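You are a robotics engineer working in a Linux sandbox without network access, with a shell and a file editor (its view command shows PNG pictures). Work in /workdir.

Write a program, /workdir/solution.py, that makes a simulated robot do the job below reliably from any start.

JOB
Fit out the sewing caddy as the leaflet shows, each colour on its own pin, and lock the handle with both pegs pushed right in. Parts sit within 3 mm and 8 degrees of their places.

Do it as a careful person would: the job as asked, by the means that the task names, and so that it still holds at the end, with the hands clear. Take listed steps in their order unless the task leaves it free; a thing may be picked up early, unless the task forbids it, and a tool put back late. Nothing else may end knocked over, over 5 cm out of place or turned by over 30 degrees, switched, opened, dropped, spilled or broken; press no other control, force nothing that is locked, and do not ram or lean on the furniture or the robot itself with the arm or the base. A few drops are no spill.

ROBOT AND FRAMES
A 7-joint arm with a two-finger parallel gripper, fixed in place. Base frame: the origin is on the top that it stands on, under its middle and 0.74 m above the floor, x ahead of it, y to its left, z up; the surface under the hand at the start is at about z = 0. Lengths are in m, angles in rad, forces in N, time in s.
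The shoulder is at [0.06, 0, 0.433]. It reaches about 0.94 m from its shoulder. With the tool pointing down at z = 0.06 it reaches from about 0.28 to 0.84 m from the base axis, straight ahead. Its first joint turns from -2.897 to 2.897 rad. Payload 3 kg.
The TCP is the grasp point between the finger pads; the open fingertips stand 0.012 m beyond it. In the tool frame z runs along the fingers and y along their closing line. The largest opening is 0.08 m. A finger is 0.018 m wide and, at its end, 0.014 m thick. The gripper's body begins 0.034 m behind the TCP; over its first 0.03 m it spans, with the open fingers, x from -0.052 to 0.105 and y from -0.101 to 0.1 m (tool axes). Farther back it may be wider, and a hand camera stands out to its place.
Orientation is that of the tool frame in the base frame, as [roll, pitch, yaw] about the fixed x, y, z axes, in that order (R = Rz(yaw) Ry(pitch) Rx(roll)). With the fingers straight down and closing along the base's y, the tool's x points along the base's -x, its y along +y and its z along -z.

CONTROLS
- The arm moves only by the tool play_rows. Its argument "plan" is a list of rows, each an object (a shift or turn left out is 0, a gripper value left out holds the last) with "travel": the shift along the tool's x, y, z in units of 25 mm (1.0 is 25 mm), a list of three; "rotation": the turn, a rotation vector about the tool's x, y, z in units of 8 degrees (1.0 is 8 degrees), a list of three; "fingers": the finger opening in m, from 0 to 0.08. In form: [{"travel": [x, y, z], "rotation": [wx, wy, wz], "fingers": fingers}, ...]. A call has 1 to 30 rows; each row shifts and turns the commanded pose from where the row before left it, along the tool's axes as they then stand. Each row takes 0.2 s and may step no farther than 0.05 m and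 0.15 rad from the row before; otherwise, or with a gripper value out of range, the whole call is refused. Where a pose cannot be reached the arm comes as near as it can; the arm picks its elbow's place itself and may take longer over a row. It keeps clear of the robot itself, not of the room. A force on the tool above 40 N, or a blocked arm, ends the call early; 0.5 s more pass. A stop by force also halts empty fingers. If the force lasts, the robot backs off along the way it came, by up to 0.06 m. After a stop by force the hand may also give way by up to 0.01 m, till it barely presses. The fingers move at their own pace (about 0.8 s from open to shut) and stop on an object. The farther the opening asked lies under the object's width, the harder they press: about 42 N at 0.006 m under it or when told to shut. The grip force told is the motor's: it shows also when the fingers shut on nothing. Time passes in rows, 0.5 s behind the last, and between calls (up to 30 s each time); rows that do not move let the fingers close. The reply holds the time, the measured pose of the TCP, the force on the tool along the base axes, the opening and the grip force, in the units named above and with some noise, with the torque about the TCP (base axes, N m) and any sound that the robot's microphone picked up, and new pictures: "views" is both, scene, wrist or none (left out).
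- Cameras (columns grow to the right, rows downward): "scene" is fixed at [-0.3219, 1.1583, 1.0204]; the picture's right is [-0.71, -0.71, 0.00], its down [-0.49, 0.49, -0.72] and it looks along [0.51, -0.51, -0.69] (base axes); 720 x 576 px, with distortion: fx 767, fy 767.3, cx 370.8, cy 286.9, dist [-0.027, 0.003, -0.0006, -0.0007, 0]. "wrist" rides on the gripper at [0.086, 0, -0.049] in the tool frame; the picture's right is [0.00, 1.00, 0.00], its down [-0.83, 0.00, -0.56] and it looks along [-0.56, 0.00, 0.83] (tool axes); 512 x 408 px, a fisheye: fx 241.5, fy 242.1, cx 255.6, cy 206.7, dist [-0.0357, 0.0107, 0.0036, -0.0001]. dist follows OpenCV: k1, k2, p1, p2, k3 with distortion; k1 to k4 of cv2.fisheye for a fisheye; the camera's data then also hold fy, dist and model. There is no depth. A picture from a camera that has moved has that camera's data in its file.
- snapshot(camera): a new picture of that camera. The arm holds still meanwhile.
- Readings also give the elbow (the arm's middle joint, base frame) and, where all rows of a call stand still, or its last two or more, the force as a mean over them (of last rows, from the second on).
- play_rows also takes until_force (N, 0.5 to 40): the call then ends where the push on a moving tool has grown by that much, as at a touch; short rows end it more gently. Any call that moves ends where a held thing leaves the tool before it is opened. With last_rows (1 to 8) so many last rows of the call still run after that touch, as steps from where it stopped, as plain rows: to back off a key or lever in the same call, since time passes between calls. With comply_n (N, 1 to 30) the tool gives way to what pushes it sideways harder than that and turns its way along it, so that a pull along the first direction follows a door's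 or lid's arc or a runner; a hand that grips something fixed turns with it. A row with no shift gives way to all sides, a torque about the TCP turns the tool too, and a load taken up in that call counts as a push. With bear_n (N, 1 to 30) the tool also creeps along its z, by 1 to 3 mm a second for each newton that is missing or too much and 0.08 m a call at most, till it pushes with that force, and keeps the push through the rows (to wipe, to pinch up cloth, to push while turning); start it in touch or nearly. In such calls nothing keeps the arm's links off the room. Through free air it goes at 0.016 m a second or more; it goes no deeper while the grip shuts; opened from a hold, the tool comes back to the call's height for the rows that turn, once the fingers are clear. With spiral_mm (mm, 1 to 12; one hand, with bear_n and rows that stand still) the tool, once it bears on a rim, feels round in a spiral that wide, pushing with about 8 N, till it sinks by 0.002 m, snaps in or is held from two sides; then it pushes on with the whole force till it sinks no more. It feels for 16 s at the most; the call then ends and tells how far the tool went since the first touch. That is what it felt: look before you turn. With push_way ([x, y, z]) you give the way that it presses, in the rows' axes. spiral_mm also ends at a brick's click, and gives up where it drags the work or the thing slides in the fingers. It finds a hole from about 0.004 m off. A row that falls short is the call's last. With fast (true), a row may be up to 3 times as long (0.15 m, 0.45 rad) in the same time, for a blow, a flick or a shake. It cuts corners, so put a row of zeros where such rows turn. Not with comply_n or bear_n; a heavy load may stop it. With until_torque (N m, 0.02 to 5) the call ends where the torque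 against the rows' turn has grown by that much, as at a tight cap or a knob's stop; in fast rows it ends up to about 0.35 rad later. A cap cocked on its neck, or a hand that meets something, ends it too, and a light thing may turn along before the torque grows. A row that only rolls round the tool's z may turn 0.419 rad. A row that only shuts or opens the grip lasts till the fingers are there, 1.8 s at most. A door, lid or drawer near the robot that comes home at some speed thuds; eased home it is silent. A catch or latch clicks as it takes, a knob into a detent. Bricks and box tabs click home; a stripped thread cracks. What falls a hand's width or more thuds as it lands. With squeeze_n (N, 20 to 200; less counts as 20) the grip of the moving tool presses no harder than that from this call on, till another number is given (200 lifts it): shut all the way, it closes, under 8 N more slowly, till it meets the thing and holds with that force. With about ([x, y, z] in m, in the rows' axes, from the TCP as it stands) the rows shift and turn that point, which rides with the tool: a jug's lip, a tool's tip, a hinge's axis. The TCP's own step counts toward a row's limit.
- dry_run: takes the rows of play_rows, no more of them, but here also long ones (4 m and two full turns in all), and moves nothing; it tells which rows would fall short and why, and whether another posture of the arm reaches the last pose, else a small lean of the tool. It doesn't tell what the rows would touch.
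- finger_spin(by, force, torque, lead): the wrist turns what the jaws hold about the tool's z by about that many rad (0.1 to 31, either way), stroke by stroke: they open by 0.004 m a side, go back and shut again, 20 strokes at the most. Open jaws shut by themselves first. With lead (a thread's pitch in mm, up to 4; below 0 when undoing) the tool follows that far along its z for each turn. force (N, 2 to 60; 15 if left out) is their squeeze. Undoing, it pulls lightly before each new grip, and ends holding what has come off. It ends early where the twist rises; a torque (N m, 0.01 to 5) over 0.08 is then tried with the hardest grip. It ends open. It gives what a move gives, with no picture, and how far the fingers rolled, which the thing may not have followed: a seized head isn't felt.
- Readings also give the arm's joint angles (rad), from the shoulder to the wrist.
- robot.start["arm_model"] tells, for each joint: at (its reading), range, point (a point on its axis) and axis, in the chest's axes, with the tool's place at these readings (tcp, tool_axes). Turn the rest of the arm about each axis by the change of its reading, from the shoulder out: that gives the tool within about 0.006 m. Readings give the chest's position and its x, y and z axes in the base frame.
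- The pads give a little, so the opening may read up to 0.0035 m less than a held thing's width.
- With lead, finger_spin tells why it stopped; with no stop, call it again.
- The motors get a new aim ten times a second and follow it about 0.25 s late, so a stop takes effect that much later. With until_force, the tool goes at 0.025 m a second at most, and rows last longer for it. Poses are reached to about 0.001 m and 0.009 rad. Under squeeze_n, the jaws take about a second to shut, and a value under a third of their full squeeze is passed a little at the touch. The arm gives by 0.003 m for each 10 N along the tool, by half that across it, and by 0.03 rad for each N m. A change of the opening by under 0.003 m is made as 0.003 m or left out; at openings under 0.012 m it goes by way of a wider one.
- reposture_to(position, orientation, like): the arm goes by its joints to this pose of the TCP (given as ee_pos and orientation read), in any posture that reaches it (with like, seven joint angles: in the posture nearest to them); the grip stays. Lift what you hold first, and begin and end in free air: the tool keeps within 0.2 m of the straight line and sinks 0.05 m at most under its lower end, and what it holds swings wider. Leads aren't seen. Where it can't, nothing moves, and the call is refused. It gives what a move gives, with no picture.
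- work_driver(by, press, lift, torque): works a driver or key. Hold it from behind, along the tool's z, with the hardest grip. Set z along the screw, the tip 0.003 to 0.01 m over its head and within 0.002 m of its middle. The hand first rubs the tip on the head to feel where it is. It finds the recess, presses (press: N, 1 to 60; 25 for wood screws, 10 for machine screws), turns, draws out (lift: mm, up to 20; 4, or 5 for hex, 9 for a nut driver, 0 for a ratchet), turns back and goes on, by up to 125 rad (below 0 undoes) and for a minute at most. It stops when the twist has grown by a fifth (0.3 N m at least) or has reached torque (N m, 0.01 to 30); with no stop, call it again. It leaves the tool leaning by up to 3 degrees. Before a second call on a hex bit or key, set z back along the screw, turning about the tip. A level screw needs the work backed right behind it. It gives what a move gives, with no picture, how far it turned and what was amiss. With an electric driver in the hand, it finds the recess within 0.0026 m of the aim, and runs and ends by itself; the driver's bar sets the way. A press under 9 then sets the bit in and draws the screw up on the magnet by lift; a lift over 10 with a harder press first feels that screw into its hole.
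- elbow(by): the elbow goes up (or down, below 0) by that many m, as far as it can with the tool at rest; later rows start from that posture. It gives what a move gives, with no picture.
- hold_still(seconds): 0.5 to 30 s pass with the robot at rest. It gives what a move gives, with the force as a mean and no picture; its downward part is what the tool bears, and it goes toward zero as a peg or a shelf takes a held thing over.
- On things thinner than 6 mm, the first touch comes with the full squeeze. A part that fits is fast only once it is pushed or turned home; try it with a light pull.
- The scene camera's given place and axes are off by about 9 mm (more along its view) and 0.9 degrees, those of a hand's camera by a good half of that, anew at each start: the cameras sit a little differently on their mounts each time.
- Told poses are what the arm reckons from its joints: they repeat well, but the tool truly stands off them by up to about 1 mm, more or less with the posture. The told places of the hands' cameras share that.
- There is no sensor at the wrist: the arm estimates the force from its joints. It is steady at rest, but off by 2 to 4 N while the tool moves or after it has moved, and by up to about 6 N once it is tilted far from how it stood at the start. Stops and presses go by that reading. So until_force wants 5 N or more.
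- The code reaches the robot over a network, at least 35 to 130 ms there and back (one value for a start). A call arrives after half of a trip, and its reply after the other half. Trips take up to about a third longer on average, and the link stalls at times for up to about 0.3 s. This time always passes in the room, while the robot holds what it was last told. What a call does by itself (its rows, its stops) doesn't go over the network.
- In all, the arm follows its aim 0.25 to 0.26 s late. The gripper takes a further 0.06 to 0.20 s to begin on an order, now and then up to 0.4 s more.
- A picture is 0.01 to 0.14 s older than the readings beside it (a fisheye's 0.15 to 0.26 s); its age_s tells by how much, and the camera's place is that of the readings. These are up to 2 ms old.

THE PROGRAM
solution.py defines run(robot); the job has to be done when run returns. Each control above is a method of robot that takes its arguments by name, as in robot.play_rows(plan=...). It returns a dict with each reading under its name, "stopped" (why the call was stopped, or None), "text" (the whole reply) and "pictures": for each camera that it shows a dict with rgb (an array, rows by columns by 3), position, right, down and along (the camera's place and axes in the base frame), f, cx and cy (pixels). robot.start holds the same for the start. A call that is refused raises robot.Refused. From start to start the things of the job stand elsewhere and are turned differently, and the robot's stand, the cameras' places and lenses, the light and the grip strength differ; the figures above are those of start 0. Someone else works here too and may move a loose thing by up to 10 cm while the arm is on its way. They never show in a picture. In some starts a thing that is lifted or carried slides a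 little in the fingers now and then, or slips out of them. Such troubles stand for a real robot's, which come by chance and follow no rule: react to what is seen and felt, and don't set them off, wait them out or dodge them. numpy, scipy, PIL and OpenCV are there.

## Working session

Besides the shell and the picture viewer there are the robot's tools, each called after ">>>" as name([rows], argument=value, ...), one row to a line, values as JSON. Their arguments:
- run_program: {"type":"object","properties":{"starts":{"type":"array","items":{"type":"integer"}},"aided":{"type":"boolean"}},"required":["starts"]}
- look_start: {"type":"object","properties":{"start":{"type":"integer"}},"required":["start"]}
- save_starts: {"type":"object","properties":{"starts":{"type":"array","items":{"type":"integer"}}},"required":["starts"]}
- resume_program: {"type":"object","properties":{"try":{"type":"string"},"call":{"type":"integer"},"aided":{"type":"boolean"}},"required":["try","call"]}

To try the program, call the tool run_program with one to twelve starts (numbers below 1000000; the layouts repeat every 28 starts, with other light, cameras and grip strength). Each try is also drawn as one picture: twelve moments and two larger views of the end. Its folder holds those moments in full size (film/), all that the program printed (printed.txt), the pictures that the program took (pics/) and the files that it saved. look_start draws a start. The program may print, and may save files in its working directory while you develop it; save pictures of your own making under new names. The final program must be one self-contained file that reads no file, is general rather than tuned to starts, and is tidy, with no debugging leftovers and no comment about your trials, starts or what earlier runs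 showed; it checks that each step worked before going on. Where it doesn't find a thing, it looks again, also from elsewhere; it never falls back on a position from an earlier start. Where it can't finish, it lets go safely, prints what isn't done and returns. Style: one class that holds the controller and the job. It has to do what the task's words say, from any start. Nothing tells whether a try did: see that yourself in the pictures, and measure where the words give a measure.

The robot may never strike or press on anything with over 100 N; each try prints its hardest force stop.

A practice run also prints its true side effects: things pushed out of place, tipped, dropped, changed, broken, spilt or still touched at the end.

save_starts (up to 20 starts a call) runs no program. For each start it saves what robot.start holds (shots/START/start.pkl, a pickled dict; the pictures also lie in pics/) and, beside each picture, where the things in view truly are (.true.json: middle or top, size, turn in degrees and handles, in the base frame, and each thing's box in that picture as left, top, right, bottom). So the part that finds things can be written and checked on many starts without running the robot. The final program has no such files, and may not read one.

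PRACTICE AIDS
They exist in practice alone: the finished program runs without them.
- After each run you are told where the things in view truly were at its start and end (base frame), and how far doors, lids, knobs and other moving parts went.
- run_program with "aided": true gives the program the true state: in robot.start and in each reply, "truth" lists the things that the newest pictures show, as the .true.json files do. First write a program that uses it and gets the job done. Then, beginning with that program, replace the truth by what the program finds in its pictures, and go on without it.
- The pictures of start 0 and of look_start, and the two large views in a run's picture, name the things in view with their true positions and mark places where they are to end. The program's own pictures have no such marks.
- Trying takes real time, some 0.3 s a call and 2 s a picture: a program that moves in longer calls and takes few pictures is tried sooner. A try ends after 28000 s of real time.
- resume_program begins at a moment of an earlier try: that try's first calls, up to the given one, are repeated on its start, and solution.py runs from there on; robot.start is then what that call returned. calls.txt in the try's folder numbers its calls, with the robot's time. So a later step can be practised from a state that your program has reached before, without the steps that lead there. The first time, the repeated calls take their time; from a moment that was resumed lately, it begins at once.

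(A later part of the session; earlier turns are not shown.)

```bash
cd /workdir/dev; wc -l src/*.py; ls /workdir/runs | tail -15; free -g; cat src/00_head.py src/10_geometry.py src/12_colour.py src/15_consts.py
```

```text
   27 src/00_head.py
  251 src/10_geometry.py
   48 src/12_colour.py
   55 src/15_consts.py
  145 src/20_models.py
  216 src/30_arm.py
  108 src/40_fit.py
  256 src/42_find.py
   93 src/45_look.py
  137 src/50_plan.py
  146 src/60_hand.py
  113 src/70_job.py
 1595 total
027_start27
028_start203
028_start208
028_start216
028_start222
029_start228
029_start229
029_start230
029_start232
029_start234
029_start235
029_start236
029_start238
029_start239
029_start240
               total        used        free      shared  buff/cache   available
Mem:               3           0           3           0           0           3
Swap:              0           0           0
"""Fits out the sewing caddy.

Every thing is modelled as boxes and turned pieces. The models are found in the pictures by
colour and outline, fitted to the edges there, and used to pick grasps that clear the rest.
"""
from collections import namedtuple
from contextlib import suppress
from itertools import product
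from types import SimpleNamespace

import cv2
import numpy as np
from numpy.linalg import norm
from scipy.spatial.transform import Rotation

MM = 0.001
DEG = np.pi / 180
UP = np.array([0.0, 0.0, 1.0])

Shape = namedtuple("Shape", "boxes cones lathes drums colours middle radius")
Hold = namedtuple("Hold", "cost pose width")
Exit = namedtuple("Exit", "level aside pose joints")
Way = namedtuple("Way", "cost where first joints opening")
Errand = namedtuple("Errand", "cost places entry extra", defaults=[0, 0])
Plan = namedtuple("Plan", "cost hold pick errand")


def require(condition, otherwise):
    if not condition:
        raise RuntimeError(otherwise)


# ---------------------------------------------------------------- poses

def pose(rotation=np.eye(3), place=(0, 0, 0)):
    matrix = np.eye(4)
    matrix[:3, :3], matrix[:3, 3] = rotation, place
    return matrix


def shift(x=0.0, y=0.0, z=0.0):
    return pose(place=(x, y, z))


def turn(axis, angle):
    return pose(Rotation.from_euler(axis, angle).as_matrix())


def twist(vector):
    """The pose of a shift (first three numbers) and a rotation vector."""
    return pose(Rotation.from_rotvec(vector[3:]).as_matrix(), vector[:3])


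def untwist(matrix):
    return np.r_[matrix[:3, 3], Rotation.from_matrix(matrix[:3, :3]).as_rotvec()]


def inverse(matrix):
    return np.linalg.inv(matrix)


def apply(matrix, points):
    """Points moved by one pose, or by each of a stack of poses."""
    place = matrix[:3, 3] if matrix.ndim == 2 else matrix[..., None, :3, 3]
    return np.asarray(points) @ np.swapaxes(matrix[..., :3, :3], -1, -2) + place


def unit(vector):
    return vector / (norm(vector, axis=-1, keepdims=True) + 1e-12)


def along(axis, place):
    """A pose at the place with its z along the axis and its y level."""
    z = unit(np.asarray(axis, float))
    y = unit(np.cross(UP, z)) if abs(z[2]) < 0.99999 else np.array([0.0, 1.0, 0.0])
    return pose(np.c_[np.cross(y, z), y, z], place)


def gap(one, other):
    """The distance and the angle between two poses."""
    step = untwist(inverse(one) @ other)
    return norm(step[:3]), norm(step[3:])


def blend(one, other, share):
    return one @ twist(untwist(inverse(one) @ other) * share)


def slant(axis, other=(0, 0, 1)):
    return np.arccos(np.clip(np.dot(axis, other), -1, 1))


def tilt_cost(tools):
    tilt = slant(-tools[..., :3, 2])
    return np.where(tilt < 75 * DEG, (tilt / (30 * DEG)) ** 2, np.inf)


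def levers(frame, points, slopes):
    """How values with these slopes at the points change as the points shift and turn with the frame."""
    slopes = slopes @ frame[:3, :3]
    return np.c_[slopes, np.cross(apply(inverse(frame), points), slopes)]


# ---------------------------------------------------------------- shapes

def box(x0, x1, y0, y1, z0, z1, colour):
    return "box", np.array([sorted((x0, x1)), sorted((y0, y1)), sorted((z0, z1))]).T * MM, colour


def lathe(profile, x=0.0, y=0.0):
    """A turned piece: rows of radius, height and the colour up to that point."""
    return "lathe", np.array([(x, y) + row[:2] for row in profile]) * MM, [row[2] for row in profile[1:]]


def solid(*pieces):
    """Gathers boxes and turned pieces (given in mm) into one shape."""
    boxes = [piece for piece in pieces if piece[0] == "box"]
    lathes = [piece for piece in pieces if piece[0] == "lathe"]
    cones = [np.c_[rows[:-1], rows[1:, 2:]] for _, rows, _ in lathes]
    hulls = [corners for _, corners, _ in boxes]
    drums = [(*rows[0, :2], rows[:, 2].max(), rows[:, 3].min(), rows[:, 3].max()) for _, rows, _ in lathes]
    ends = np.array(hulls + [[(x - r, y - r, z0), (x + r, y + r, z1)] for x, y, r, z0, z1 in drums])
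    low, high = ends[:, 0].min(0), ends[:, 1].max(0)
    return Shape(np.array(hulls).reshape(-1, 2, 3), np.vstack(cones + [np.zeros((0, 6))]),
                 [piece[1:] for piece in lathes], np.array(drums).reshape(-1, 5),
                 [piece[2] for piece in boxes] + [colour for piece in lathes for colour in piece[2]],
                 (low + high) / 2, norm(high - low) / 2)


def cast(shape, where, eye, rays):
    """How far each ray from the eye goes till it meets the shape, and which face that is."""
    eye, rays = apply(inverse(where), eye), rays @ where[:3, :3]
    depth, face = np.full(len(rays), np.inf), np.full(len(rays), -1)
    aim = shape.middle - eye
    near = np.flatnonzero(norm(aim - rays * np.maximum(rays @ aim, 0)[:, None], axis=1) < shape.radius)
    if not len(near):
        return depth, face
    rays = np.where(np.abs(rays[near]) < 1e-4, 1e-4, rays[near])
    ends = (shape.boxes - eye)[None] / rays[:, None, None]
    enter, leave = ends.min(2).max(2), ends.max(2).min(2)
    hits = [np.where((enter < leave) & (enter > 0), enter, np.inf)]
    x, y, r0, z0, r1, z1 = shape.cones.T
    t0, dt = (z0 - eye[2]) / rays[:, 2:], (z1 - z0) / rays[:, 2:]
    ax, ay = eye[0] - x + t0 * rays[:, :1], eye[1] - y + t0 * rays[:, 1:2]
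    bx, by = dt * rays[:, :1], dt * rays[:, 1:2]
    a, b = bx * bx + by * by - (r1 - r0) ** 2, ax * bx + ay * by - r0 * (r1 - r0)
    with np.errstate(invalid="ignore", divide="ignore"):
        root = np.sqrt(b * b - a * (ax * ax + ay * ay - r0 * r0))
        share = np.array([(-b - root) / a, (-b + root) / a])
        t = t0 + share * dt
        hits.append(np.where((share >= 0) & (share <= 1) & (t > 0), t, np.inf).min(0))
    hits = np.hstack(hits)
    depth[near] = hits.min(1)
    face[near] = np.where(np.isfinite(depth[near]), hits.argmin(1), -1)
    return depth, face


def mirrored(shape, where, points, faces, rays):
    """The rays as the faces of a turned shape throw them back at these points."""
    _, _, r0, z0, r1, z1 = shape.cones[faces].T
    radial = unit(apply(inverse(where), points)[:, :2])
    normals = unit(np.c_[radial * (z1 - z0)[:, None], r0 - r1]) @ where[:3, :3].T
    return rays - 2 * normals * (rays * normals).sum(1, keepdims=True)


def distance(shape, where, points, within=0.05):
    """Signed distance of the points from the shape, up to a limit; turned pieces count as full drums."""
    flat, middle = points.reshape(-1, 3), apply(where, shape.middle)
    least = np.full(len(flat), within)
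    near = np.flatnonzero(np.einsum("ni,ni->n", flat - middle, flat - middle) < (shape.radius + within) ** 2)
    x, y, z = apply(inverse(where), flat[near]).T
    offsets = [[np.abs(v - (low + high) / 2) - (high - low) / 2 for v, (low, high) in zip((x, y, z), corners.T)]
               for corners in shape.boxes]
    offsets += [[np.hypot(x - x0, y - y0) - r, np.abs(z - (z0 + z1) / 2) - (z1 - z0) / 2]
                for x0, y0, r, z0, z1 in shape.drums]
    least[near] = np.min([norm(np.maximum(d, 0), axis=0) + np.minimum(np.max(d, 0), 0) for d in offsets], 0)
    return np.minimum(least, within).reshape(points.shape[:-1])


def spread(length, spacing):
    count = max(1, int(round(length / spacing)))
    return (np.arange(count)[:, None] + 0.5) / count


def skin(shape, spacing):
    """Points all over the shape's faces, edges included."""
    patches = []
    for corners in shape.boxes:
        ticks = [np.linspace(low, high, int(np.ceil((high - low) / spacing)) + 1) for low, high in corners.T]
        grid = np.stack(np.meshgrid(*ticks), -1).reshape(-1, 3)
        patches.append(grid[((grid == corners[0]) | (grid == corners[1])).any(1)])
    for x, y, r0, z0, r1, z1 in shape.cones:
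        rings = np.linspace((r0, z0), (r1, z1), int(np.ceil(np.hypot(r1 - r0, z1 - z0) / spacing)) + 1)
        rings = [(r, z, 2 * np.pi * spread(2 * np.pi * r, spacing)) for r, z in rings]
        patches.append(np.vstack([np.c_[x + r * np.cos(a), y + r * np.sin(a), z + 0 * a] for r, z, a in rings]))
    return np.vstack(patches)


def outline(shape, where, eye, spacing):
    """Points and directions of the shape's creases and contours as seen from the eye (shape's frame)."""
    eye = apply(inverse(where), eye)
    points, tangents = [np.zeros((0, 3))], [np.zeros((0, 3))]

    def line(start, end):
        shares = spread(norm(end - start), spacing)
        points.append(start + shares * (end - start))
        tangents.append(np.tile(unit(end - start), (len(shares), 1)))

    for corners in shape.boxes:
        for axis in range(3):
            u, v = (axis + 1) % 3, (axis + 2) % 3
            for i, j in ((0, 0), (0, 1), (1, 0), (1, 1)):
                faces_eye = (eye[u] > corners[i, u]) == i or (eye[v] > corners[j, v]) == j
                if faces_eye and corners[1, axis] - corners[0, axis] > spacing / 2:
                    ends = corners.copy()
                    ends[:, u], ends[:, v] = corners[i, u], corners[j, v]
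                    line(*ends)
    for rows, colours in shape.lathes:
        centre, r, z = np.r_[rows[0, :2], 0], rows[:, 2], rows[:, 3]
        away, bearing = np.hypot(*(eye - centre)[:2]) + 1e-9, np.arctan2(*(eye - centre)[1::-1])
        steps = unit(np.c_[np.diff(r), np.diff(z)])
        for k, (dr, dz) in enumerate(steps):
            cosine = (r[k] + dr / dz * (eye[2] - z[k])) / away if dz > 0.01 else 2
            if abs(cosine) < 1 and np.hypot(r[k + 1] - r[k], z[k + 1] - z[k]) > spacing / 3:
                for angle in bearing + np.arccos(cosine) * np.array([1, -1]):
                    radial = np.array([np.cos(angle), np.sin(angle), 0])
                    line(centre + r[k] * radial + z[k] * UP, centre + r[k + 1] * radial + z[k + 1] * UP)
        for k in np.flatnonzero(r > 0):
            angles = 2 * np.pi * spread(2 * np.pi * r[k], spacing)[:, 0]
            before, after = max(k - 1, 0), min(k, len(steps) - 1)
            facing = [dz * (away * np.cos(angles - bearing) - r[k]) > dr * (eye[2] - z[k])
                      for dr, dz in steps[[before, after]]]
            crease = before == after or steps[before] @ steps[after] < 0.75 or colours[before] != colours[after]
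            angles = angles[facing[0] | facing[1] if crease else facing[0] != facing[1]]
            points.append(centre + np.c_[r[k] * np.cos(angles), r[k] * np.sin(angles), z[k] + 0 * angles])
            tangents.append(np.c_[-np.sin(angles), np.cos(angles), 0 * angles])
    return np.vstack(points), np.vstack(tangents)


# ---------------------------------------------------------------- lenses

def told_camera(picture):
    axes = Rotation.from_matrix(np.transpose([picture["right"], picture["down"], picture["along"]]))
    return pose(axes.as_matrix(), picture["position"])


def project(lens, camera, points):
    """Pixels of points for a camera at the given pose."""
    x, y, z = np.moveaxis((points - camera[:3, 3]) @ camera[:3, :3], -1, 0)
    k, radius = lens["dist"], np.hypot(x, y) + 1e-12
    if lens["model"] == "fisheye":
        angle = np.arctan2(radius, z)
        scale = angle * np.polyval([*k[3::-1], 1], angle * angle) / radius
    else:
        z = np.maximum(z, 0.3 * radius + 1e-6)
        scale = np.polyval([k[4], k[1], k[0], 1], (radius / z) ** 2) / z
    return np.stack([lens["cx"] + lens["f"] * scale * x, lens["cy"] + lens["fy"] * scale * y], -1)


def sight(lens, camera, pixels):
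    """Unit rays through pixels for a camera at the given pose."""
    x, y = (pixels[..., 0] - lens["cx"]) / lens["f"], (pixels[..., 1] - lens["cy"]) / lens["fy"]
    k, fisheye = lens["dist"], lens["model"] == "fisheye"
    bent = true = np.hypot(x, y) + 1e-12
    for _ in range(6):
        true = bent / np.polyval([*k[3::-1], 1] if fisheye else [k[4], k[1], k[0], 1], true * true)
    angle = true if fisheye else np.arctan(true)
    return np.stack([np.sin(angle) * x / bent, np.sin(angle) * y / bent, np.cos(angle)], -1) @ camera[:3, :3].T


def sample(image, pixels):
    """The image's values at any array of pixels."""
    flat = pixels.reshape(-1, 2).astype(np.float32)
    padded = np.resize(flat, (len(flat) // 1024 + 1, 1024, 2)) if len(flat) else np.zeros((1, 1, 2), np.float32)
    values = cv2.remap(image, padded, None, cv2.INTER_LINEAR, borderMode=cv2.BORDER_REPLICATE)
    return values.reshape(-1, *image.shape[2:])[:len(flat)].reshape(pixels.shape[:-1] + image.shape[2:])


# ---------------------------------------------------------------- colours

# Logarithms of red to green, blue to green and brightness, less the mat's: the middle, then the spread.
COLOURS = dict(
    mat=(0, -0.02, -0.2, 0.12, 0.12, 0.9), paper=(0.37, -0.44, 0.7, 0.13, 0.14, 0.7),
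    table=(0.84, -1.08, 0.1, 0.18, 0.2, 1), wood=(0.7, -1.06, 0.1, 0.2, 0.28, 1.3),
    felt=(0.48, -0.79, 0.4, 0.11, 0.15, 0.9), walnut=(0.9, -0.86, -0.7, 0.24, 0.28, 1.3),
    brass=(0.87, -1.8, -0.4, 0.35, 0.55, 1.3), black=(0.4, -0.42, -2, 0.4, 0.45, 0.8),
    red=(2.15, -0.3, -1.3, 0.5, 0.3, 0.9), orange=(1.6, -1.7, -0.3, 0.3, 0.42, 1.2),
    yellow=(0.75, -2.3, -0.5, 0.18, 0.42, 1.2), green=(-0.5, -1.4, -1.1, 0.28, 0.3, 1.1),
    blue=(-0.22, 0.85, -1, 0.28, 0.35, 1.1), purple=(1.07, 0.8, -1.3, 0.25, 0.32, 1.1),
    velvet=(2.3, -0.15, -0.25, 0.7, 0.2, 0.55), pink=(1.05, -0.07, 0.5, 0.4, 0.14, 0.8),
    steel=(0.3, -0.38, -0.6, 0.15, 0.18, 1.2), shine=(0.3, -0.38, 0.4, 0.12, 0.15, 0.9),
    hollow=(0.5, -0.7, -1, 0.4, 0.6, 1.3), cream=(0.44, -0.74, 0.9, 0.12, 0.19, 1))


def tones_of(light):
    """Colour ratios and brightness, with the camera's softening of bright lights undone."""
    red, green, blue = np.moveaxis(np.log((light + 0.004) / (1.15 - light)), -1, 0)
    return np.dstack([red - green, blue - green, np.log(light.mean(2) + 0.004)])


def mat_tone(tones):
    """The mat's tone in a picture: the commonest one among the bluest of the muted colours."""
    tones = tones[(norm(tones[..., :2], axis=2) < 0.8) & (tones[..., 2] > -2.8)]
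    blueness = tones[:, 1] - tones[:, 0]
    tone = np.median(tones[blueness >= np.percentile(blueness, 92)], 0)
    for _ in range(3):
        tone = np.median(tones[norm((tones - tone)[:, :2], axis=1) < 0.12], 0)
    return tone


def likeness(tones, colours):
    return np.exp(-0.5 * (((tones - colours[..., :3]) / colours[..., 3:]) ** 2).sum(-1))


def ridges(plan):
    """What stands out as narrow in a ground plan."""
    return plan - cv2.GaussianBlur(plan, (0, 0), 2.5)


def grain_of(light):
    """How clearly an edge runs through each pixel, as the cosine and sine of twice its direction."""
    dx, dy = (cv2.Sobel(np.log(light + 0.02), -1, *order, scale=1 / 8) for order in ((1, 0), (0, 1)))
    xx, yy, xy = (dx * dx).sum(2), (dy * dy).sum(2), (dx * dy).sum(2)
    return cv2.GaussianBlur(np.dstack([yy - xx, -2 * xy]) / (xx + yy + 0.01)[..., None], (0, 0), 1.2)


# ---------------------------------------------------------------- settings

def slack(across, up, tilt, spin):
    """How far a fit may move a thing (mm and degrees), along and about the axes that it is told in."""
    return np.array([across * MM, across * MM, up * MM, tilt * DEG, tilt * DEG, spin * DEG])


SIDES = (1, -1)
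SPINS = np.array([turn("z", angle) for angle in np.arange(0, 360, 15) * DEG])
FINE_SPINS = np.array([turn("z", angle * DEG) for angle in (0, 5, -5)])
HALF_TURNS = SPINS[::12]
FLIP = turn("x", np.pi)

ROW = np.repeat([25 * MM, 8 * DEG], 3)
GIVE = 0.3 * MM
STRETCHED_ELBOW = 0.47
WRIST_RADIUS = 0.062
HUB = np.array([0.4, 0, 0])
HIGH_POSTURE = np.array([np.nan, -0.4, 0, 2.6, 0, 0.95, np.nan])
DETOURS = list(product(np.arange(0.09, 0.37, 0.03), np.array([(0, 0), (0.05, 0), (0, 0.05), (0, 0.12), (0.15, 0)])))
ROOM = 22 * MM

GAMMA = 1.6
GAZE = shift(0.086, 0, -0.048) @ turn("y", -20 * DEG)
DISC = 1.15 * np.array([(x, y, 0) for x, y in product(np.linspace(-1, 1, 21), repeat=2) if np.hypot(x, y) < 1.01])
SQUARE = np.array(list(product(range(-3, 4), range(-3, 4), [0]))) * MM
CUBE = np.array(list(product(range(-3, 4), range(-3, 4), (-1.5, 0, 1.5)))) * MM
CELL = 6 * MM
GROUND = np.arange(-0.4, 1.2, CELL), np.arange(-1.1, 1.1, CELL)
ATTITUDES = [UP, -UP, *SPINS[:, :3, 0], *(SPINS[::3] @ turn("y", 35 * DEG))[:, :3, 2]]
SEEN, SURE = 0.22, 0.42
FIXED = slack(1e-3, 1e-3, 1e-3, 1e-3)
LOOSE = slack(3, 1.5, 10, 10)
RESTING = slack(1, 0.3, 0.3, 1)
STEADY = slack(1.5, 0.3, 0.15, 0.5)
IN_HAND = np.array([1 * MM, 0.4 * MM, 1 * MM, 0.3 * DEG, 1.5 * DEG, 0.3 * DEG])

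# What is looked at on the mat (mm), from how far (mm), from which side and how far off the vertical (degrees).
TOUR = [((-280, -130), 270, 0, 25), ((-260, -150), 250, -90, 20), ((-30, -140), 240, 180, 20),
        ((0, -140), 250, -90, 20), ((0, -140), 240, 70, 12), ((30, -140), 240, 0, 20), ((200, -270), 250, 135, 10),
        ((290, -100), 260, 180, 25), ((290, -90), 260, -90, 20), ((340, -110), 230, 60, 15)]
OUTSKIRTS = np.array([(480, -60, 20), (60, -380, 20), (-260, -380, 20), (0, -140, 20), (400, 150, 20)]) * MM
TOUR_OPENINGS = [0.08, 0.08, 0.05, 0.03, 0.015, 0.065, 0.08, 0.08, 0.08, 0.08]

ATTEMPTS = 9
PLAY = 7 * MM
HOVER = 65 * MM
LEANS = np.union1d(np.arange(-140, 141, 10), [-135, -45, 45, 135]) * DEG
ROCKS = np.array([shift(z=4 * MM) @ turn("x", angle * DEG) @ shift(z=-4 * MM) for angle in (0, 6.5, -6.5)])
SPOTS = np.array([shift(x * MM, y * MM, 9 * MM) for x in range(-320, 321, 20) for y in range(-225, 40, 20)])
SHOVES = 45 * MM * SPINS[::6, :3, 0]
SWIRL = np.array([(np.cos(0.8 * k), np.sin(0.8 * k)) for k in range(24)]) * np.linspace(0.3, 1.8, 24)[:, None] * MM
PROBES = np.array([(0, 0), (0, 0), (1.3, 0), (-1.3, 0), (0, 1.2), (0, -1.2), (2.6, 0), (-2.6, 0)]) * MM
```

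```bash
cd /workdir/dev; cat src/20_models.py src/30_arm.py
```

```text
# ---------------------------------------------------------------- the things (sizes in mm)

PINS = dict(red=-102, orange=-64, yellow=-19, green=19, blue=64, purple=102)
FLOOR = 20

CADDY = solid(
    box(-126, 126, -81, 81, 10, FLOOR, "felt"),
    *[box(-135, 135, 81 * s, 90 * s, 10, 50, "walnut") for s in SIDES],
    *[box(126 * s, 135 * s, -81, 81, 10, 50, "walnut") for s in SIDES],
    *[box(120.5 * s, 126 * s, 3.4 * t, 8 * t, FLOOR, 47.5, "walnut") for s in SIDES for t in SIDES],
    *[box(x + 3.4 * t, x + 8 * t, 75.5 * s, 81 * s, FLOOR, 47.5, "walnut")
      for x in (-42, 42) for s in SIDES for t in SIDES],
    *[box(146 * s, 151 * s, -13.5, 13.5, 11, 49.5, "brass") for s in SIDES],
    *[box(135 * s, 146 * s, 8.4 * t, 13.5 * t, 11, 49.5, "brass") for s in SIDES for t in SIDES],
    *[lathe([(2.5, FLOOR), (2.5, 51.5, "brass"), (1.8, 54.5, "brass"), (0, 54.5, "brass")], x, 43)
      for x in PINS.values()],
    lathe([(28, FLOOR), (28, 28.5, "wood"), (24, 28.5, "wood"), (24, FLOOR, "wood")], -82, -42),
    lathe([(16.2, FLOOR), (16.2, 40, "wood"), (11.3, 40, "wood"), (11.3, FLOOR, "wood")], -18, -42),
    lathe([(12, FLOOR), (12, 46, "wood"), (6.4, 46, "wood")], 21, -42),
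    lathe([(6.4, 46), (4.7, 58, "wood"), (0, 58, "wood")], 21, -42),
    lathe([(13, FLOOR), (13, 50, "wood"), (2, 50, "wood")], 83, -42),
    lathe([(2, 50), (2, 66, "brass"), (0, 66, "brass")], 83, -42))
CADDY_OUTSIDE, CADDY_INSIDE = np.array([135, 90, 50]) * MM, np.array([126, 81]) * MM
LONG_DIVIDER = solid(
    box(-38.6, 38.6, -3, 3, 0, 36, "wood"),
    *[box(45.4 * s, 125.5 * s, -3, 3, 0, 36, "wood") for s in SIDES],
    *[box(38.6 * s, 45.4 * s, -3, 3, 0, 18, "wood") for s in SIDES])
CROSS_DIVIDER = solid(
    box(-80.5, 80.5, -3, 3, 18, 36, "wood"), *[box(3.4 * s, 80.5 * s, -3, 3, 0, 18, "wood") for s in SIDES])
HANDLE = solid(
    box(-145.2, 145.2, -7.5, 7.5, 111, 125, "walnut"),
    *[box(135.5 * s, 145.5 * s, -7.8, 7.8, 0, 111, "walnut") for s in SIDES])
REELS = {colour: solid(lathe([
    (3.3, 8), (3.3, 0, "hollow"), (14.5, 0, "wood"), (14.5, 3.5, "wood"), (13.6, 3.5, "wood"), (13.6, 48.5, colour),
    (14.5, 48.5, "wood"), (14.5, 52, "wood"), (3.3, 52, "wood"), (3.3, 44, "hollow")])) for colour in PINS}
PINCUSHION = solid(lathe([
    (0, 0), (23, 0, "wood"), (23, 37, "wood"), (22, 37, "wood"),
    *[(22 * np.cos(a), 37 + 20 * np.sin(a), "velvet") for a in np.arange(15, 91, 15) * DEG]]))
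THIMBLE = solid(lathe([
    (0, 15), (7.2, 15, "steel"), (7.2, 0, "steel"), (10.1, 0, "shine"), (9.4, 17, "shine"), (8.15, 20.2, "shine"),
    (0.1, 20.5, "shine"), (0, 23, "shine")]))
NEEDLE_CASE = solid(lathe([
    (0, 0), (10, 0, "black"), (10, 51.5, "black"), (11, 51.5, "brass"), (11, 67, "brass"), (7, 74, "brass"),
    (0, 74, "brass")]))
BOBBIN = solid(lathe([(2.7, 0), (10.5, 0, "pink"), (10.5, 12, "pink"), (2.7, 12, "pink"), (2.7, 0, "hollow")]))
PEG = solid(lathe([(0, 0), (1.9, 0, "wood"), (3.9, 3, "wood"), (3.9, 24, "wood")]),
            lathe([(3.9, 24), (9, 24, "cream"), (9, 40, "cream"), (0, 40, "cream")]))

MAT_TOP = 9
MAT = solid(box(-360, 360, -259.5, 259.5, 5, MAT_TOP - 0.3, "wood"), box(-352, 352, -251.5, 251.5, 8, MAT_TOP, "mat"))
TABLE = solid(box(-1200, 1200, -1200, 1200, -50, 0, "table"),
              box(-1200, 1200, 275, 400, 0, 900, "paper"), box(740, 900, -1200, 275, 0, 900, "paper"))
RESTS = solid(
    *[box(224 * s, 242 * s, -218, -192, MAT_TOP, 17, "wood") for s in SIDES],
    *[box(224 * s, 242 * s, 7 * t - 205, 13.3 * t - 205, 17, 20, "wood") for s in SIDES for t in SIDES],
    *[box(206 * s, 217 * s, -213, -197, MAT_TOP, 22, "wood") for s in SIDES],
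    *[box(x - 7, x + 7, 7, 24, MAT_TOP, 17, "wood") for x in (-93, 93)],
    *[box(x - 8.5, x + 8.5, y - 7, y + 7, MAT_TOP, 17, "wood") for x in (-215, -275) for y in (-100, 12)],
    *[box(-352, -324, y - 12, y + 12, MAT_TOP, 27, "wood") for y in (-230, 51)],
    *[box(340 + 11.5 * s, 340 + 17 * s, -6.5, 27.5, MAT_TOP, 25, "wood") for s in SIDES],
    *[box(323, 357, 10.5 + 11.5 * s, 10.5 + 17 * s, MAT_TOP, 25, "wood") for s in SIDES])
WORKPLACE = solid(box(-480, 725, -520, 250, -50, 200, "wood"))
LEAFLET = solid(box(-210, 210, 0, 3, 0, 297, "paper"))
LEAFLET_ON_MAT = shift(0, 62.6 * MM, 15 * MM) @ turn("x", -30.8 * DEG)
PEDESTAL = solid(box(-300, 147, -130, 217, 67, 102, "black"), lathe([(100, 102), (100, 520, "paper")], 50, 0))

PAD_LINES = np.array([[(8.8, 1.5, 9.4), (8.8, 7, 9.4)], [(8.8, 9.4, 8), (8.8, 9.4, -5)],
                      [(-6.9, 6, -6.6), (-6.9, 1.5, -6.6)]])
PAD_NORMALS = np.repeat([(0, 0, 1), (0, 1, 0), (-1, 0, 0), (0, 0, 1), (0, -1, 0), (-1, 0, 0)], 8, 0) * MM
BODY = solid(box(-22, 22, -103, 103, -108, -32, "paper"))
PALM = solid(
    box(-20, 20, -94, 94, -45, -34, "paper"), box(-20, 20, -101, 101, -108, -45, "paper"),
    box(-52, -20, -17, 17, -80, -43, "black"),
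    box(76, 108, -13, 13, -80, -48, "black"), box(20, 90, -10, 10, -96, -72, "black"),
    lathe([(44, -158), (44, -108, "paper")]), lathe([(36, -150), (36, -112, "paper"), (0, -112, "paper")], -37, -37))


def fingers(opening):
    y = opening / 2 / MM
    return solid(*[box(-x, x, (y + inner) * s, (y + outer) * s, z0, z1, "black") for s in SIDES
                   for x, inner, outer, z0, z1 in ((9, 0, 14, -6, 12), (10, 7, 20, -16, -6), (10.5, 12, 26, -34, -16))])


def pad_edges(opening):
    """Points and directions of the pads' tips, outer edges and far top edges, as the hand's camera sees them."""
    ends = PAD_LINES * MM + (0, opening / 2, 0)
    ends = np.vstack([ends, ends * (1, -1, 1)])
    ways = ends[:, 1:] - ends[:, :1]
    return (ends[:, :1] + spread(8, 1) * ways).reshape(-1, 3), unit(ways[:, 0]).repeat(8, 0)


def thing(name, shape, where=None, mark=None, **more):
    return SimpleNamespace(name=name, shape=shape, pose=where, mark=mark, held=False, **more)


def kit():
    """The parts in the leaflet's order.

    A mark is the colour that a small part is known by, and how high on the part that is; a long
    part has a rest on the mat instead. A seat is the part's pose in the caddy, the entry how far
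    back along its z it is clear of that. A hold, the best first, is a point (x, z) of the part,
    how far the TCP stays behind that point, and the hand's roll about the part's x.
    """
    def at(x, y, z, axis="z", angle=0):
        return shift(x * MM, y * MM, z * MM) @ turn(axis, angle * DEG)

    def part(name, shape, seat, entry, width, holds, mark=None, rest=None, flips=False):
        alike, middle = SPINS if mark else HALF_TURNS, shape.middle
        holds = [Hold(0.4 * rank, at(x, 0, z, "x", roll) @ turn("y", lean) @ FLIP @ shift(z=-back * MM),
                      (width + 5 * bool(roll)) * MM)
                 for rank, (x, z, back, roll) in enumerate(holds) for lean in LEANS]
        if mark:
            holds += [Hold(3, shift(*middle) @ turn("x", 90 * DEG * s) @ shift(z=-back * MM), 2 * middle[2])
                      for s in SIDES for back in (5, 8.5)]
        if shape is PEG:
            holds += [Hold(5, hold.pose @ turn("z", 12 * DEG * s), hold.width) for hold in holds[-4:] for s in SIDES]
            holds += [Hold(3, shift(z=11 * MM) @ turn("y", lean) @ FLIP @ shift(z=-7 * MM), 7.8 * MM) for lean in LEANS]
        points = skin(shape, 6 * MM)
        return thing(
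            name, shape, mark=mark, rest=rest, seat=seat, entry=entry * MM, holds=holds, points=points,
            ends=middle + np.outer(SIDES, (0 if mark else points[:, 0].max(), 0, 0)),
            alike=np.vstack([alike, shift(*2 * middle) @ FLIP @ alike]) if flips else alike,
            last=None, sure=False, fitted=None, shifts=0, tries=0, presses=0)

    return [
        part("long divider", LONG_DIVIDER, at(0, 0, FLOOR), 30, 6,
             [(x, 35, back, 0) for back in (0, 3) for x in (0, 22, -22, 62, -62, 95, -95)], rest=at(0, 15.5, MAT_TOP)),
        *[part("cross divider", CROSS_DIVIDER, at(42 * s, 0, FLOOR, "z", 90), 30, 6,
               [(x * t, 33, 0, 0) for x in (18, 60) for t in SIDES], rest=at(30 * s - 245, -44.5, MAT_TOP, "z", 90))
          for s in SIDES],
        *[part(f"{colour} reel", REELS[colour], at(x, 43, FLOOR), 34.5, 29,
               [(0, 42, 0, 0), (0, 44, 4, 0), (0, 44, 8, 0)], (colour, 26), flips=True) for colour, x in PINS.items()],
        part("pincushion", PINCUSHION, at(-82, -42, FLOOR), 8.5, 46, [(0, 32, 4, 0), (0, 34, 8, 0)], ("velvet", 45)),
        part("thimble", THIMBLE, at(21, -42, 46), 12, 20, [(0, 11, 4, 0), (0, 12, 7, 0), (0, 11, 9, 0)], ("shine", 12)),
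        part("needle case", NEEDLE_CASE, at(-18, -42, FLOOR), 20, 22,
             [(0, 60, 0, 0), (0, 60, 6, 0), (0, 60, 9, 0), (0, 30, 8, 0)], ("brass", 62)),
        part("bobbin", BOBBIN, at(83, -42, 50), 16, 21, [(0, 6, 8, 0), (0, 8, 8.5, 0)], ("pink", 6), flips=True),
        part("handle", HANDLE, at(0, 0, 16), 33.5, 16,
             [(70, 118, 0, 0), (0, 118, 0, 0), *[(0, 118, 0, 40 * s) for s in SIDES]],
             rest=at(-338, -89.5, MAT_TOP, "z", 90)),
        *[part("peg", PEG, at(127 * s, 0, 36, "y", 90 * s), 24, 18,
               [(0, z, back, 0) for z, back in ((38, 5), (38, 7.5), (41, 5), (41, 7.5), (40, 9.5))], ("cream", 32))
          for s in SIDES]]


class CaddyFitter:
    """The robot's controller and the job."""

    def __init__(self, robot):
        self.robot = robot
        model, chest = robot.start["arm_model"], robot.start["chest position"]
        self.home, self.limits = np.array(model["at"]), np.array(model["range"])
        self.limits[3, 0] = STRETCHED_ELBOW
        self.pivots, self.axes = np.array(model["point"]) + chest, unit(np.array(model["axis"]))
        self.home_tool = pose(Rotation.from_matrix(np.transpose(model["tool_axes"])).as_matrix(),
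                              np.add(model["tcp"], chest))
        self.palm_points = skin(PALM, 11 * MM)
        self.mat, self.table, self.rests = thing("mat", MAT), thing("table", TABLE), thing("rests", RESTS)
        self.leaflet, self.caddy = thing("leaflet", LEAFLET), thing("caddy", CADDY, shoved=False)
        self.parts = kit()
        self.things = [self.mat, self.table, self.rests, self.leaflet, self.caddy,
                       thing("pedestal", PEDESTAL, np.eye(4)), *self.parts]
        self.tints, self.dice, self.whim = {}, np.random.default_rng(0), 0
        self.note(robot.start)
        self.aim = self.tool
        self.mount = self.told_mount = inverse(self.tool) @ told_camera(robot.start["pictures"]["wrist"])

    # ------------------------------------------------------------ kinematics

    def forward(self, joints):
        """Tool poses, joint places and joint axes for a stack of postures."""
        chain, places, axes = np.eye(4)[None].repeat(len(joints), 0), [], []
        for angles, pivot, axis in zip((joints - self.home).T, self.pivots, self.axes):
            places.append(chain[:, :3, :3] @ pivot + chain[:, :3, 3])
            axes.append(chain[:, :3, :3] @ axis)
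            link = np.eye(4)[None].repeat(len(joints), 0)
            link[:, :3, :3] = Rotation.from_rotvec(np.outer(angles, axis)).as_matrix()
            link[:, :3, 3] = pivot - link[:, :3, :3] @ pivot
            chain = chain @ link
        return chain @ self.home_tool, np.stack(places, 1), np.stack(axes, 1)

    def postures(self, goals, seed=None):
        """Joint angles for a stack of tool poses, and how far each stays from its limits (-1: no way)."""
        if seed is None:
            wrist = goals[:, :3, 3] - 0.2 * goals[:, :3, 2] - self.pivots[0]
            seed = np.tile([0, 0.4, 0, 2.1, 0, 0.65, 0], (len(goals), 1))
            seed[:, 0] = np.arctan2(wrist[:, 1], wrist[:, 0])
            neutral = self.forward(seed)[0]
            x, y = np.einsum("nij,nik->knj", neutral[:, :3, :2], goals[:, :3, :2])
            roll = np.arctan2(x[:, 1] - y[:, 0], x[:, 0] + y[:, 1])
            seed[:, 6] = (roll - self.limits[6].mean() + np.pi) % (2 * np.pi) - np.pi + self.limits[6].mean()
        joints = np.broadcast_to(seed, (len(goals), 7))
        low, high = self.limits.T
        for left in range(50, 0, -1):
            tools, places, axes = self.forward(joints)
            turns = Rotation.from_matrix(goals[:, :3, :3] @ tools[:, :3, :3].transpose(0, 2, 1)).as_rotvec()
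            error = np.c_[goals[:, :3, 3] - tools[:, :3, 3], 0.3 * turns]
            levers = np.dstack([np.cross(axes, tools[:, None, :3, 3] - places), 0.3 * axes])
            jacobian = levers.transpose(0, 2, 1)
            solver = levers @ inverse(jacobian @ levers + 1e-4 * np.eye(6))
            ease = np.maximum(low + 0.35 - joints, 0) - np.maximum(joints - high + 0.35, 0)
            ease[:, 2] -= 0.15 * joints[:, 2]
            ease[:, 4] -= 0.3 * joints[:, 4] * np.exp(-(joints[:, 5] / 0.25) ** 2)
            ease = ease[..., None] * (left > 8)
            step = (solver @ (error[..., None] - jacobian @ ease) + ease)[..., 0]
            joints = np.clip(joints + step / np.maximum(1, np.abs(step).max(1, keepdims=True) / 0.3), low, high)
        margin = np.minimum(joints - low, high - joints).min(1)
        return joints, np.where(norm(error, axis=1) < 1 * MM, margin, -1)

    # ------------------------------------------------------------ moving

    def note(self, reply):
        """Takes in a reply's readings; tells whether the call ran to its end."""
        self.tool = pose(Rotation.from_euler("xyz", reply["orientation"]).as_matrix(), reply["ee_pos"])
        self.joints, self.opening, self.reply = np.array(reply["joint angles"]), reply["width"], reply
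        ran = not reply["stopped"] and not any("out of reach" in key for key in reply)
        if not ran:
            self.aim = self.tool
        for part in self.in_hand():
            if self.opening < 1.2 * MM or "left the tool" in (reply["stopped"] or ""):
                self.let_go(part)
                self.lose(part, "slipped out of the fingers")
        return ran

    def lead(self, stops, **options):
        """Leads the tool through these poses, one a row; tells whether it got to the last."""
        for batch in (stops[k:k + 30] for k in range(0, len(stops), 30)):
            steps = [untwist(inverse(one) @ other) for one, other in zip([self.aim, *batch], batch)]
            rows = [{"travel": step[:3], "rotation": step[3:]} for step in np.round(steps / ROW, 6).tolist()]
            self.aim = batch[-1]
            if not self.note(self.robot.play_rows(plan=rows, **options)):
                return False
        return True

    def line_to(self, goal, pace):
        way, spin = gap(self.aim, goal)
        count = int(np.ceil(max(way / pace, spin / 0.1, 1)))
        return [blend(self.aim, goal, (k + 1) / count) for k in range(count)]

    def move(self, goal, pace=0.025, rest=2):
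        """Moves the tool straight to a pose, by at most `pace` a row."""
        require(self.lead(self.line_to(goal, pace) + [goal] * rest), "the arm was held up")

    def feel(self, goal, pace, force):
        """Moves the tool straight toward a pose, till it meets this force."""
        start, way = self.aim, (goal - self.aim)[:3, 3]
        if not self.lead(self.line_to(goal, pace) + [goal] * 2, until_force=force):
            self.aim = blend(start, goal, way @ (self.tool - start)[:3, 3] / (way @ way + 1e-12))

    def grip(self, opening):
        self.note(self.robot.play_rows(plan=[{"fingers": float(np.clip(opening, 0, 0.08))}]))

    def exits(self, tool, joints, load):
        """The poses that the tool can rise to with its load, straight or moving to the middle or off the base."""
        hub = HUB if self.mat.pose is None else apply(self.mat.pose, (0, -0.2, 0))
        ways = unit(np.array([hub - tool[:3, 3], tool[:3, 3] - self.pivots[0]])[:, :2])
        vias = np.array([shift(*step @ ways, max(level - tool[2, 3], 0)) @ tool for level, step in DETOURS])
        raised, margins = self.postures(vias, joints)
        room = self.least_distance(apply(np.linspace(tool, vias, 8).reshape(-1, 4, 4), load), 8 * MM).reshape(8, -1)
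        return [Exit(level, sum(step), via, joints if np.allclose(via, tool) else posture)
                for (level, step), via, posture, margin, free in zip(DETOURS, vias, raised, margins, room.T)
                if np.allclose(via, tool) or margin > 0.03 and free.min() > free[0] - 2 * MM]

    def clear(self, one, other, load, room):
        """Whether the arm and its load keep this much room as the joints go from one posture to the other."""
        swing = np.linspace(one, other, 25)
        return (self.arm_room(swing).min() > room
                and self.least_distance(apply(self.forward(swing)[0], load), 2 * room).min() > room)

    def route(self, goal, joints, load):
        """An exit and the postures from there toward a goal: the least detour, else by high postures; or None."""
        def high(end):
            return np.where(np.isnan(HIGH_POSTURE), end.joints, HIGH_POSTURE)

        ends = self.exits(self.tool, self.joints, load), self.exits(goal, joints, load)
        pairs = [(out, back) for out, back in product(*ends) if out.level == back.level]
        for out, back in sorted(pairs, key=lambda pair: pair[0].level + pair[0].aside + pair[1].aside):
            if self.clear(out.joints, back.joints, load, ROOM):
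                return out, [back.joints]
        for room in (ROOM, ROOM / 2):
            out, back = (next((end for end in side if self.clear(end.joints, high(end), load, room)), None)
                         for side in ends)
            if out and back:
                return out, [high(out), high(back), back.joints]
        return None

    def swing(self, joints, halvings=3):
        """Goes by the joints to a posture, in halves if the robot refuses the whole."""
        goal = self.forward(joints[None])[0][0]
        try:
            reply = self.robot.reposture_to(position=list(goal[:3, 3]), like=list(joints),
                                            orientation=list(Rotation.from_matrix(goal[:3, :3]).as_euler("xyz")))
        except self.robot.Refused:
            require(halvings, "the arm cannot take up that posture")
            self.swing((self.joints + joints) / 2, halvings - 1)
            return self.swing(joints, halvings - 1)
        self.aim = goal
        require(self.note(reply), "the arm was held up")

    def reach(self, goal, joints):
        """Brings the tool to a pose and posture; tells whether there was a way.

        If the arm comes to its exit in another posture than was foreseen, that is made good or the way planned anew.
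        """
        load = np.vstack([self.palm_points, skin(fingers(self.opening), 8 * MM)]
                         + [apply(part.pose, part.points) for part in self.in_hand()])
        for _ in range(4):
            if not (route := self.route(goal, joints, load)):
                break
            out, stops = route
            if gap(self.tool, out.pose)[0] > 2 * MM:
                self.lead(self.line_to(out.pose, 0.025))
                require(not self.reply["stopped"], "the arm was held up")
            for detour in ([], [out.joints]):
                if self.clear(self.joints, (detour + stops)[0], load, 0.4 * ROOM):
                    for stop in detour + stops:
                        self.swing(stop)
                    self.move(goal)
                    return True
        return False

    def travel(self, goal, joints):
        require(self.reach(goal, joints), "there is no clear way for the arm")

    # ------------------------------------------------------------ clearance

    def in_hand(self):
        return [part for part in self.parts if part.held]

    def obstacles(self):
        return [other for other in self.things if other.pose is not None and not other.held]

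    def least_distance(self, points, within, skip=None):
        """How near each stack of points comes to the things."""
        return np.min([distance(other.shape, other.pose, points, within).min(tuple(range(1, points.ndim - 1)))
                       for other in self.obstacles() if other is not skip], 0)

    def arm_room(self, joints):
        """How far wrist and forearm stay from the things, for a stack of postures."""
        tools, places, axes = self.forward(joints)
        wrist, forearm = places[:, 5], places[:, 3] - places[:, 5]
        spine = [apply(tools, [(0, 0, -0.21)])[:, 0], wrist + 0.04 * axes[:, 5], wrist - 0.04 * axes[:, 5],
                 wrist + 0.25 * forearm, wrist + 0.5 * forearm]
        return self.least_distance(np.stack(spine, 1), 0.12) - WRIST_RADIUS

    def rate(self, paths, opening, part=None):
        """Costs and first postures of short paths (a stack of stacks of tool poses); inf where barred."""
        cost, joints = tilt_cost(paths[:, -1]), np.zeros((len(paths), 7))
        hand = ((skin(fingers(opening), 4.5 * MM), 0.5 * MM, 6 * MM, part), (self.palm_points, 2 * MM, 14 * MM, None))
        for (poses, weight), (points, least, ample, skip) in product(((paths[:, -1:], 0), (paths, 3)), hand):
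            if len(free := np.flatnonzero(np.isfinite(cost))):
                room = self.least_distance(apply(poses[free], points), ample, skip)
                cost[free] += np.where(room > least, weight * ((ample - room) / (ample - least)) ** 2, np.inf)
        if len(free := np.flatnonzero(np.isfinite(cost))):
            last, last_margin = self.postures(paths[free, -1])
            joints[free], first_margin = self.postures(paths[free, 0], last)
            margin = np.minimum(first_margin, last_margin)
            cost[free] += 4 * np.maximum(np.abs(joints[free] - last).max(1) - 0.35, 0)
            cost[free] += np.where((margin > 0.025) & (self.arm_room(last) > 0),
                                   30 * np.maximum(0.35 - margin, 0) ** 2 + 4 * (margin < 0.08), np.inf)
        return cost + self.whim * self.dice.random(len(cost)), joints
```

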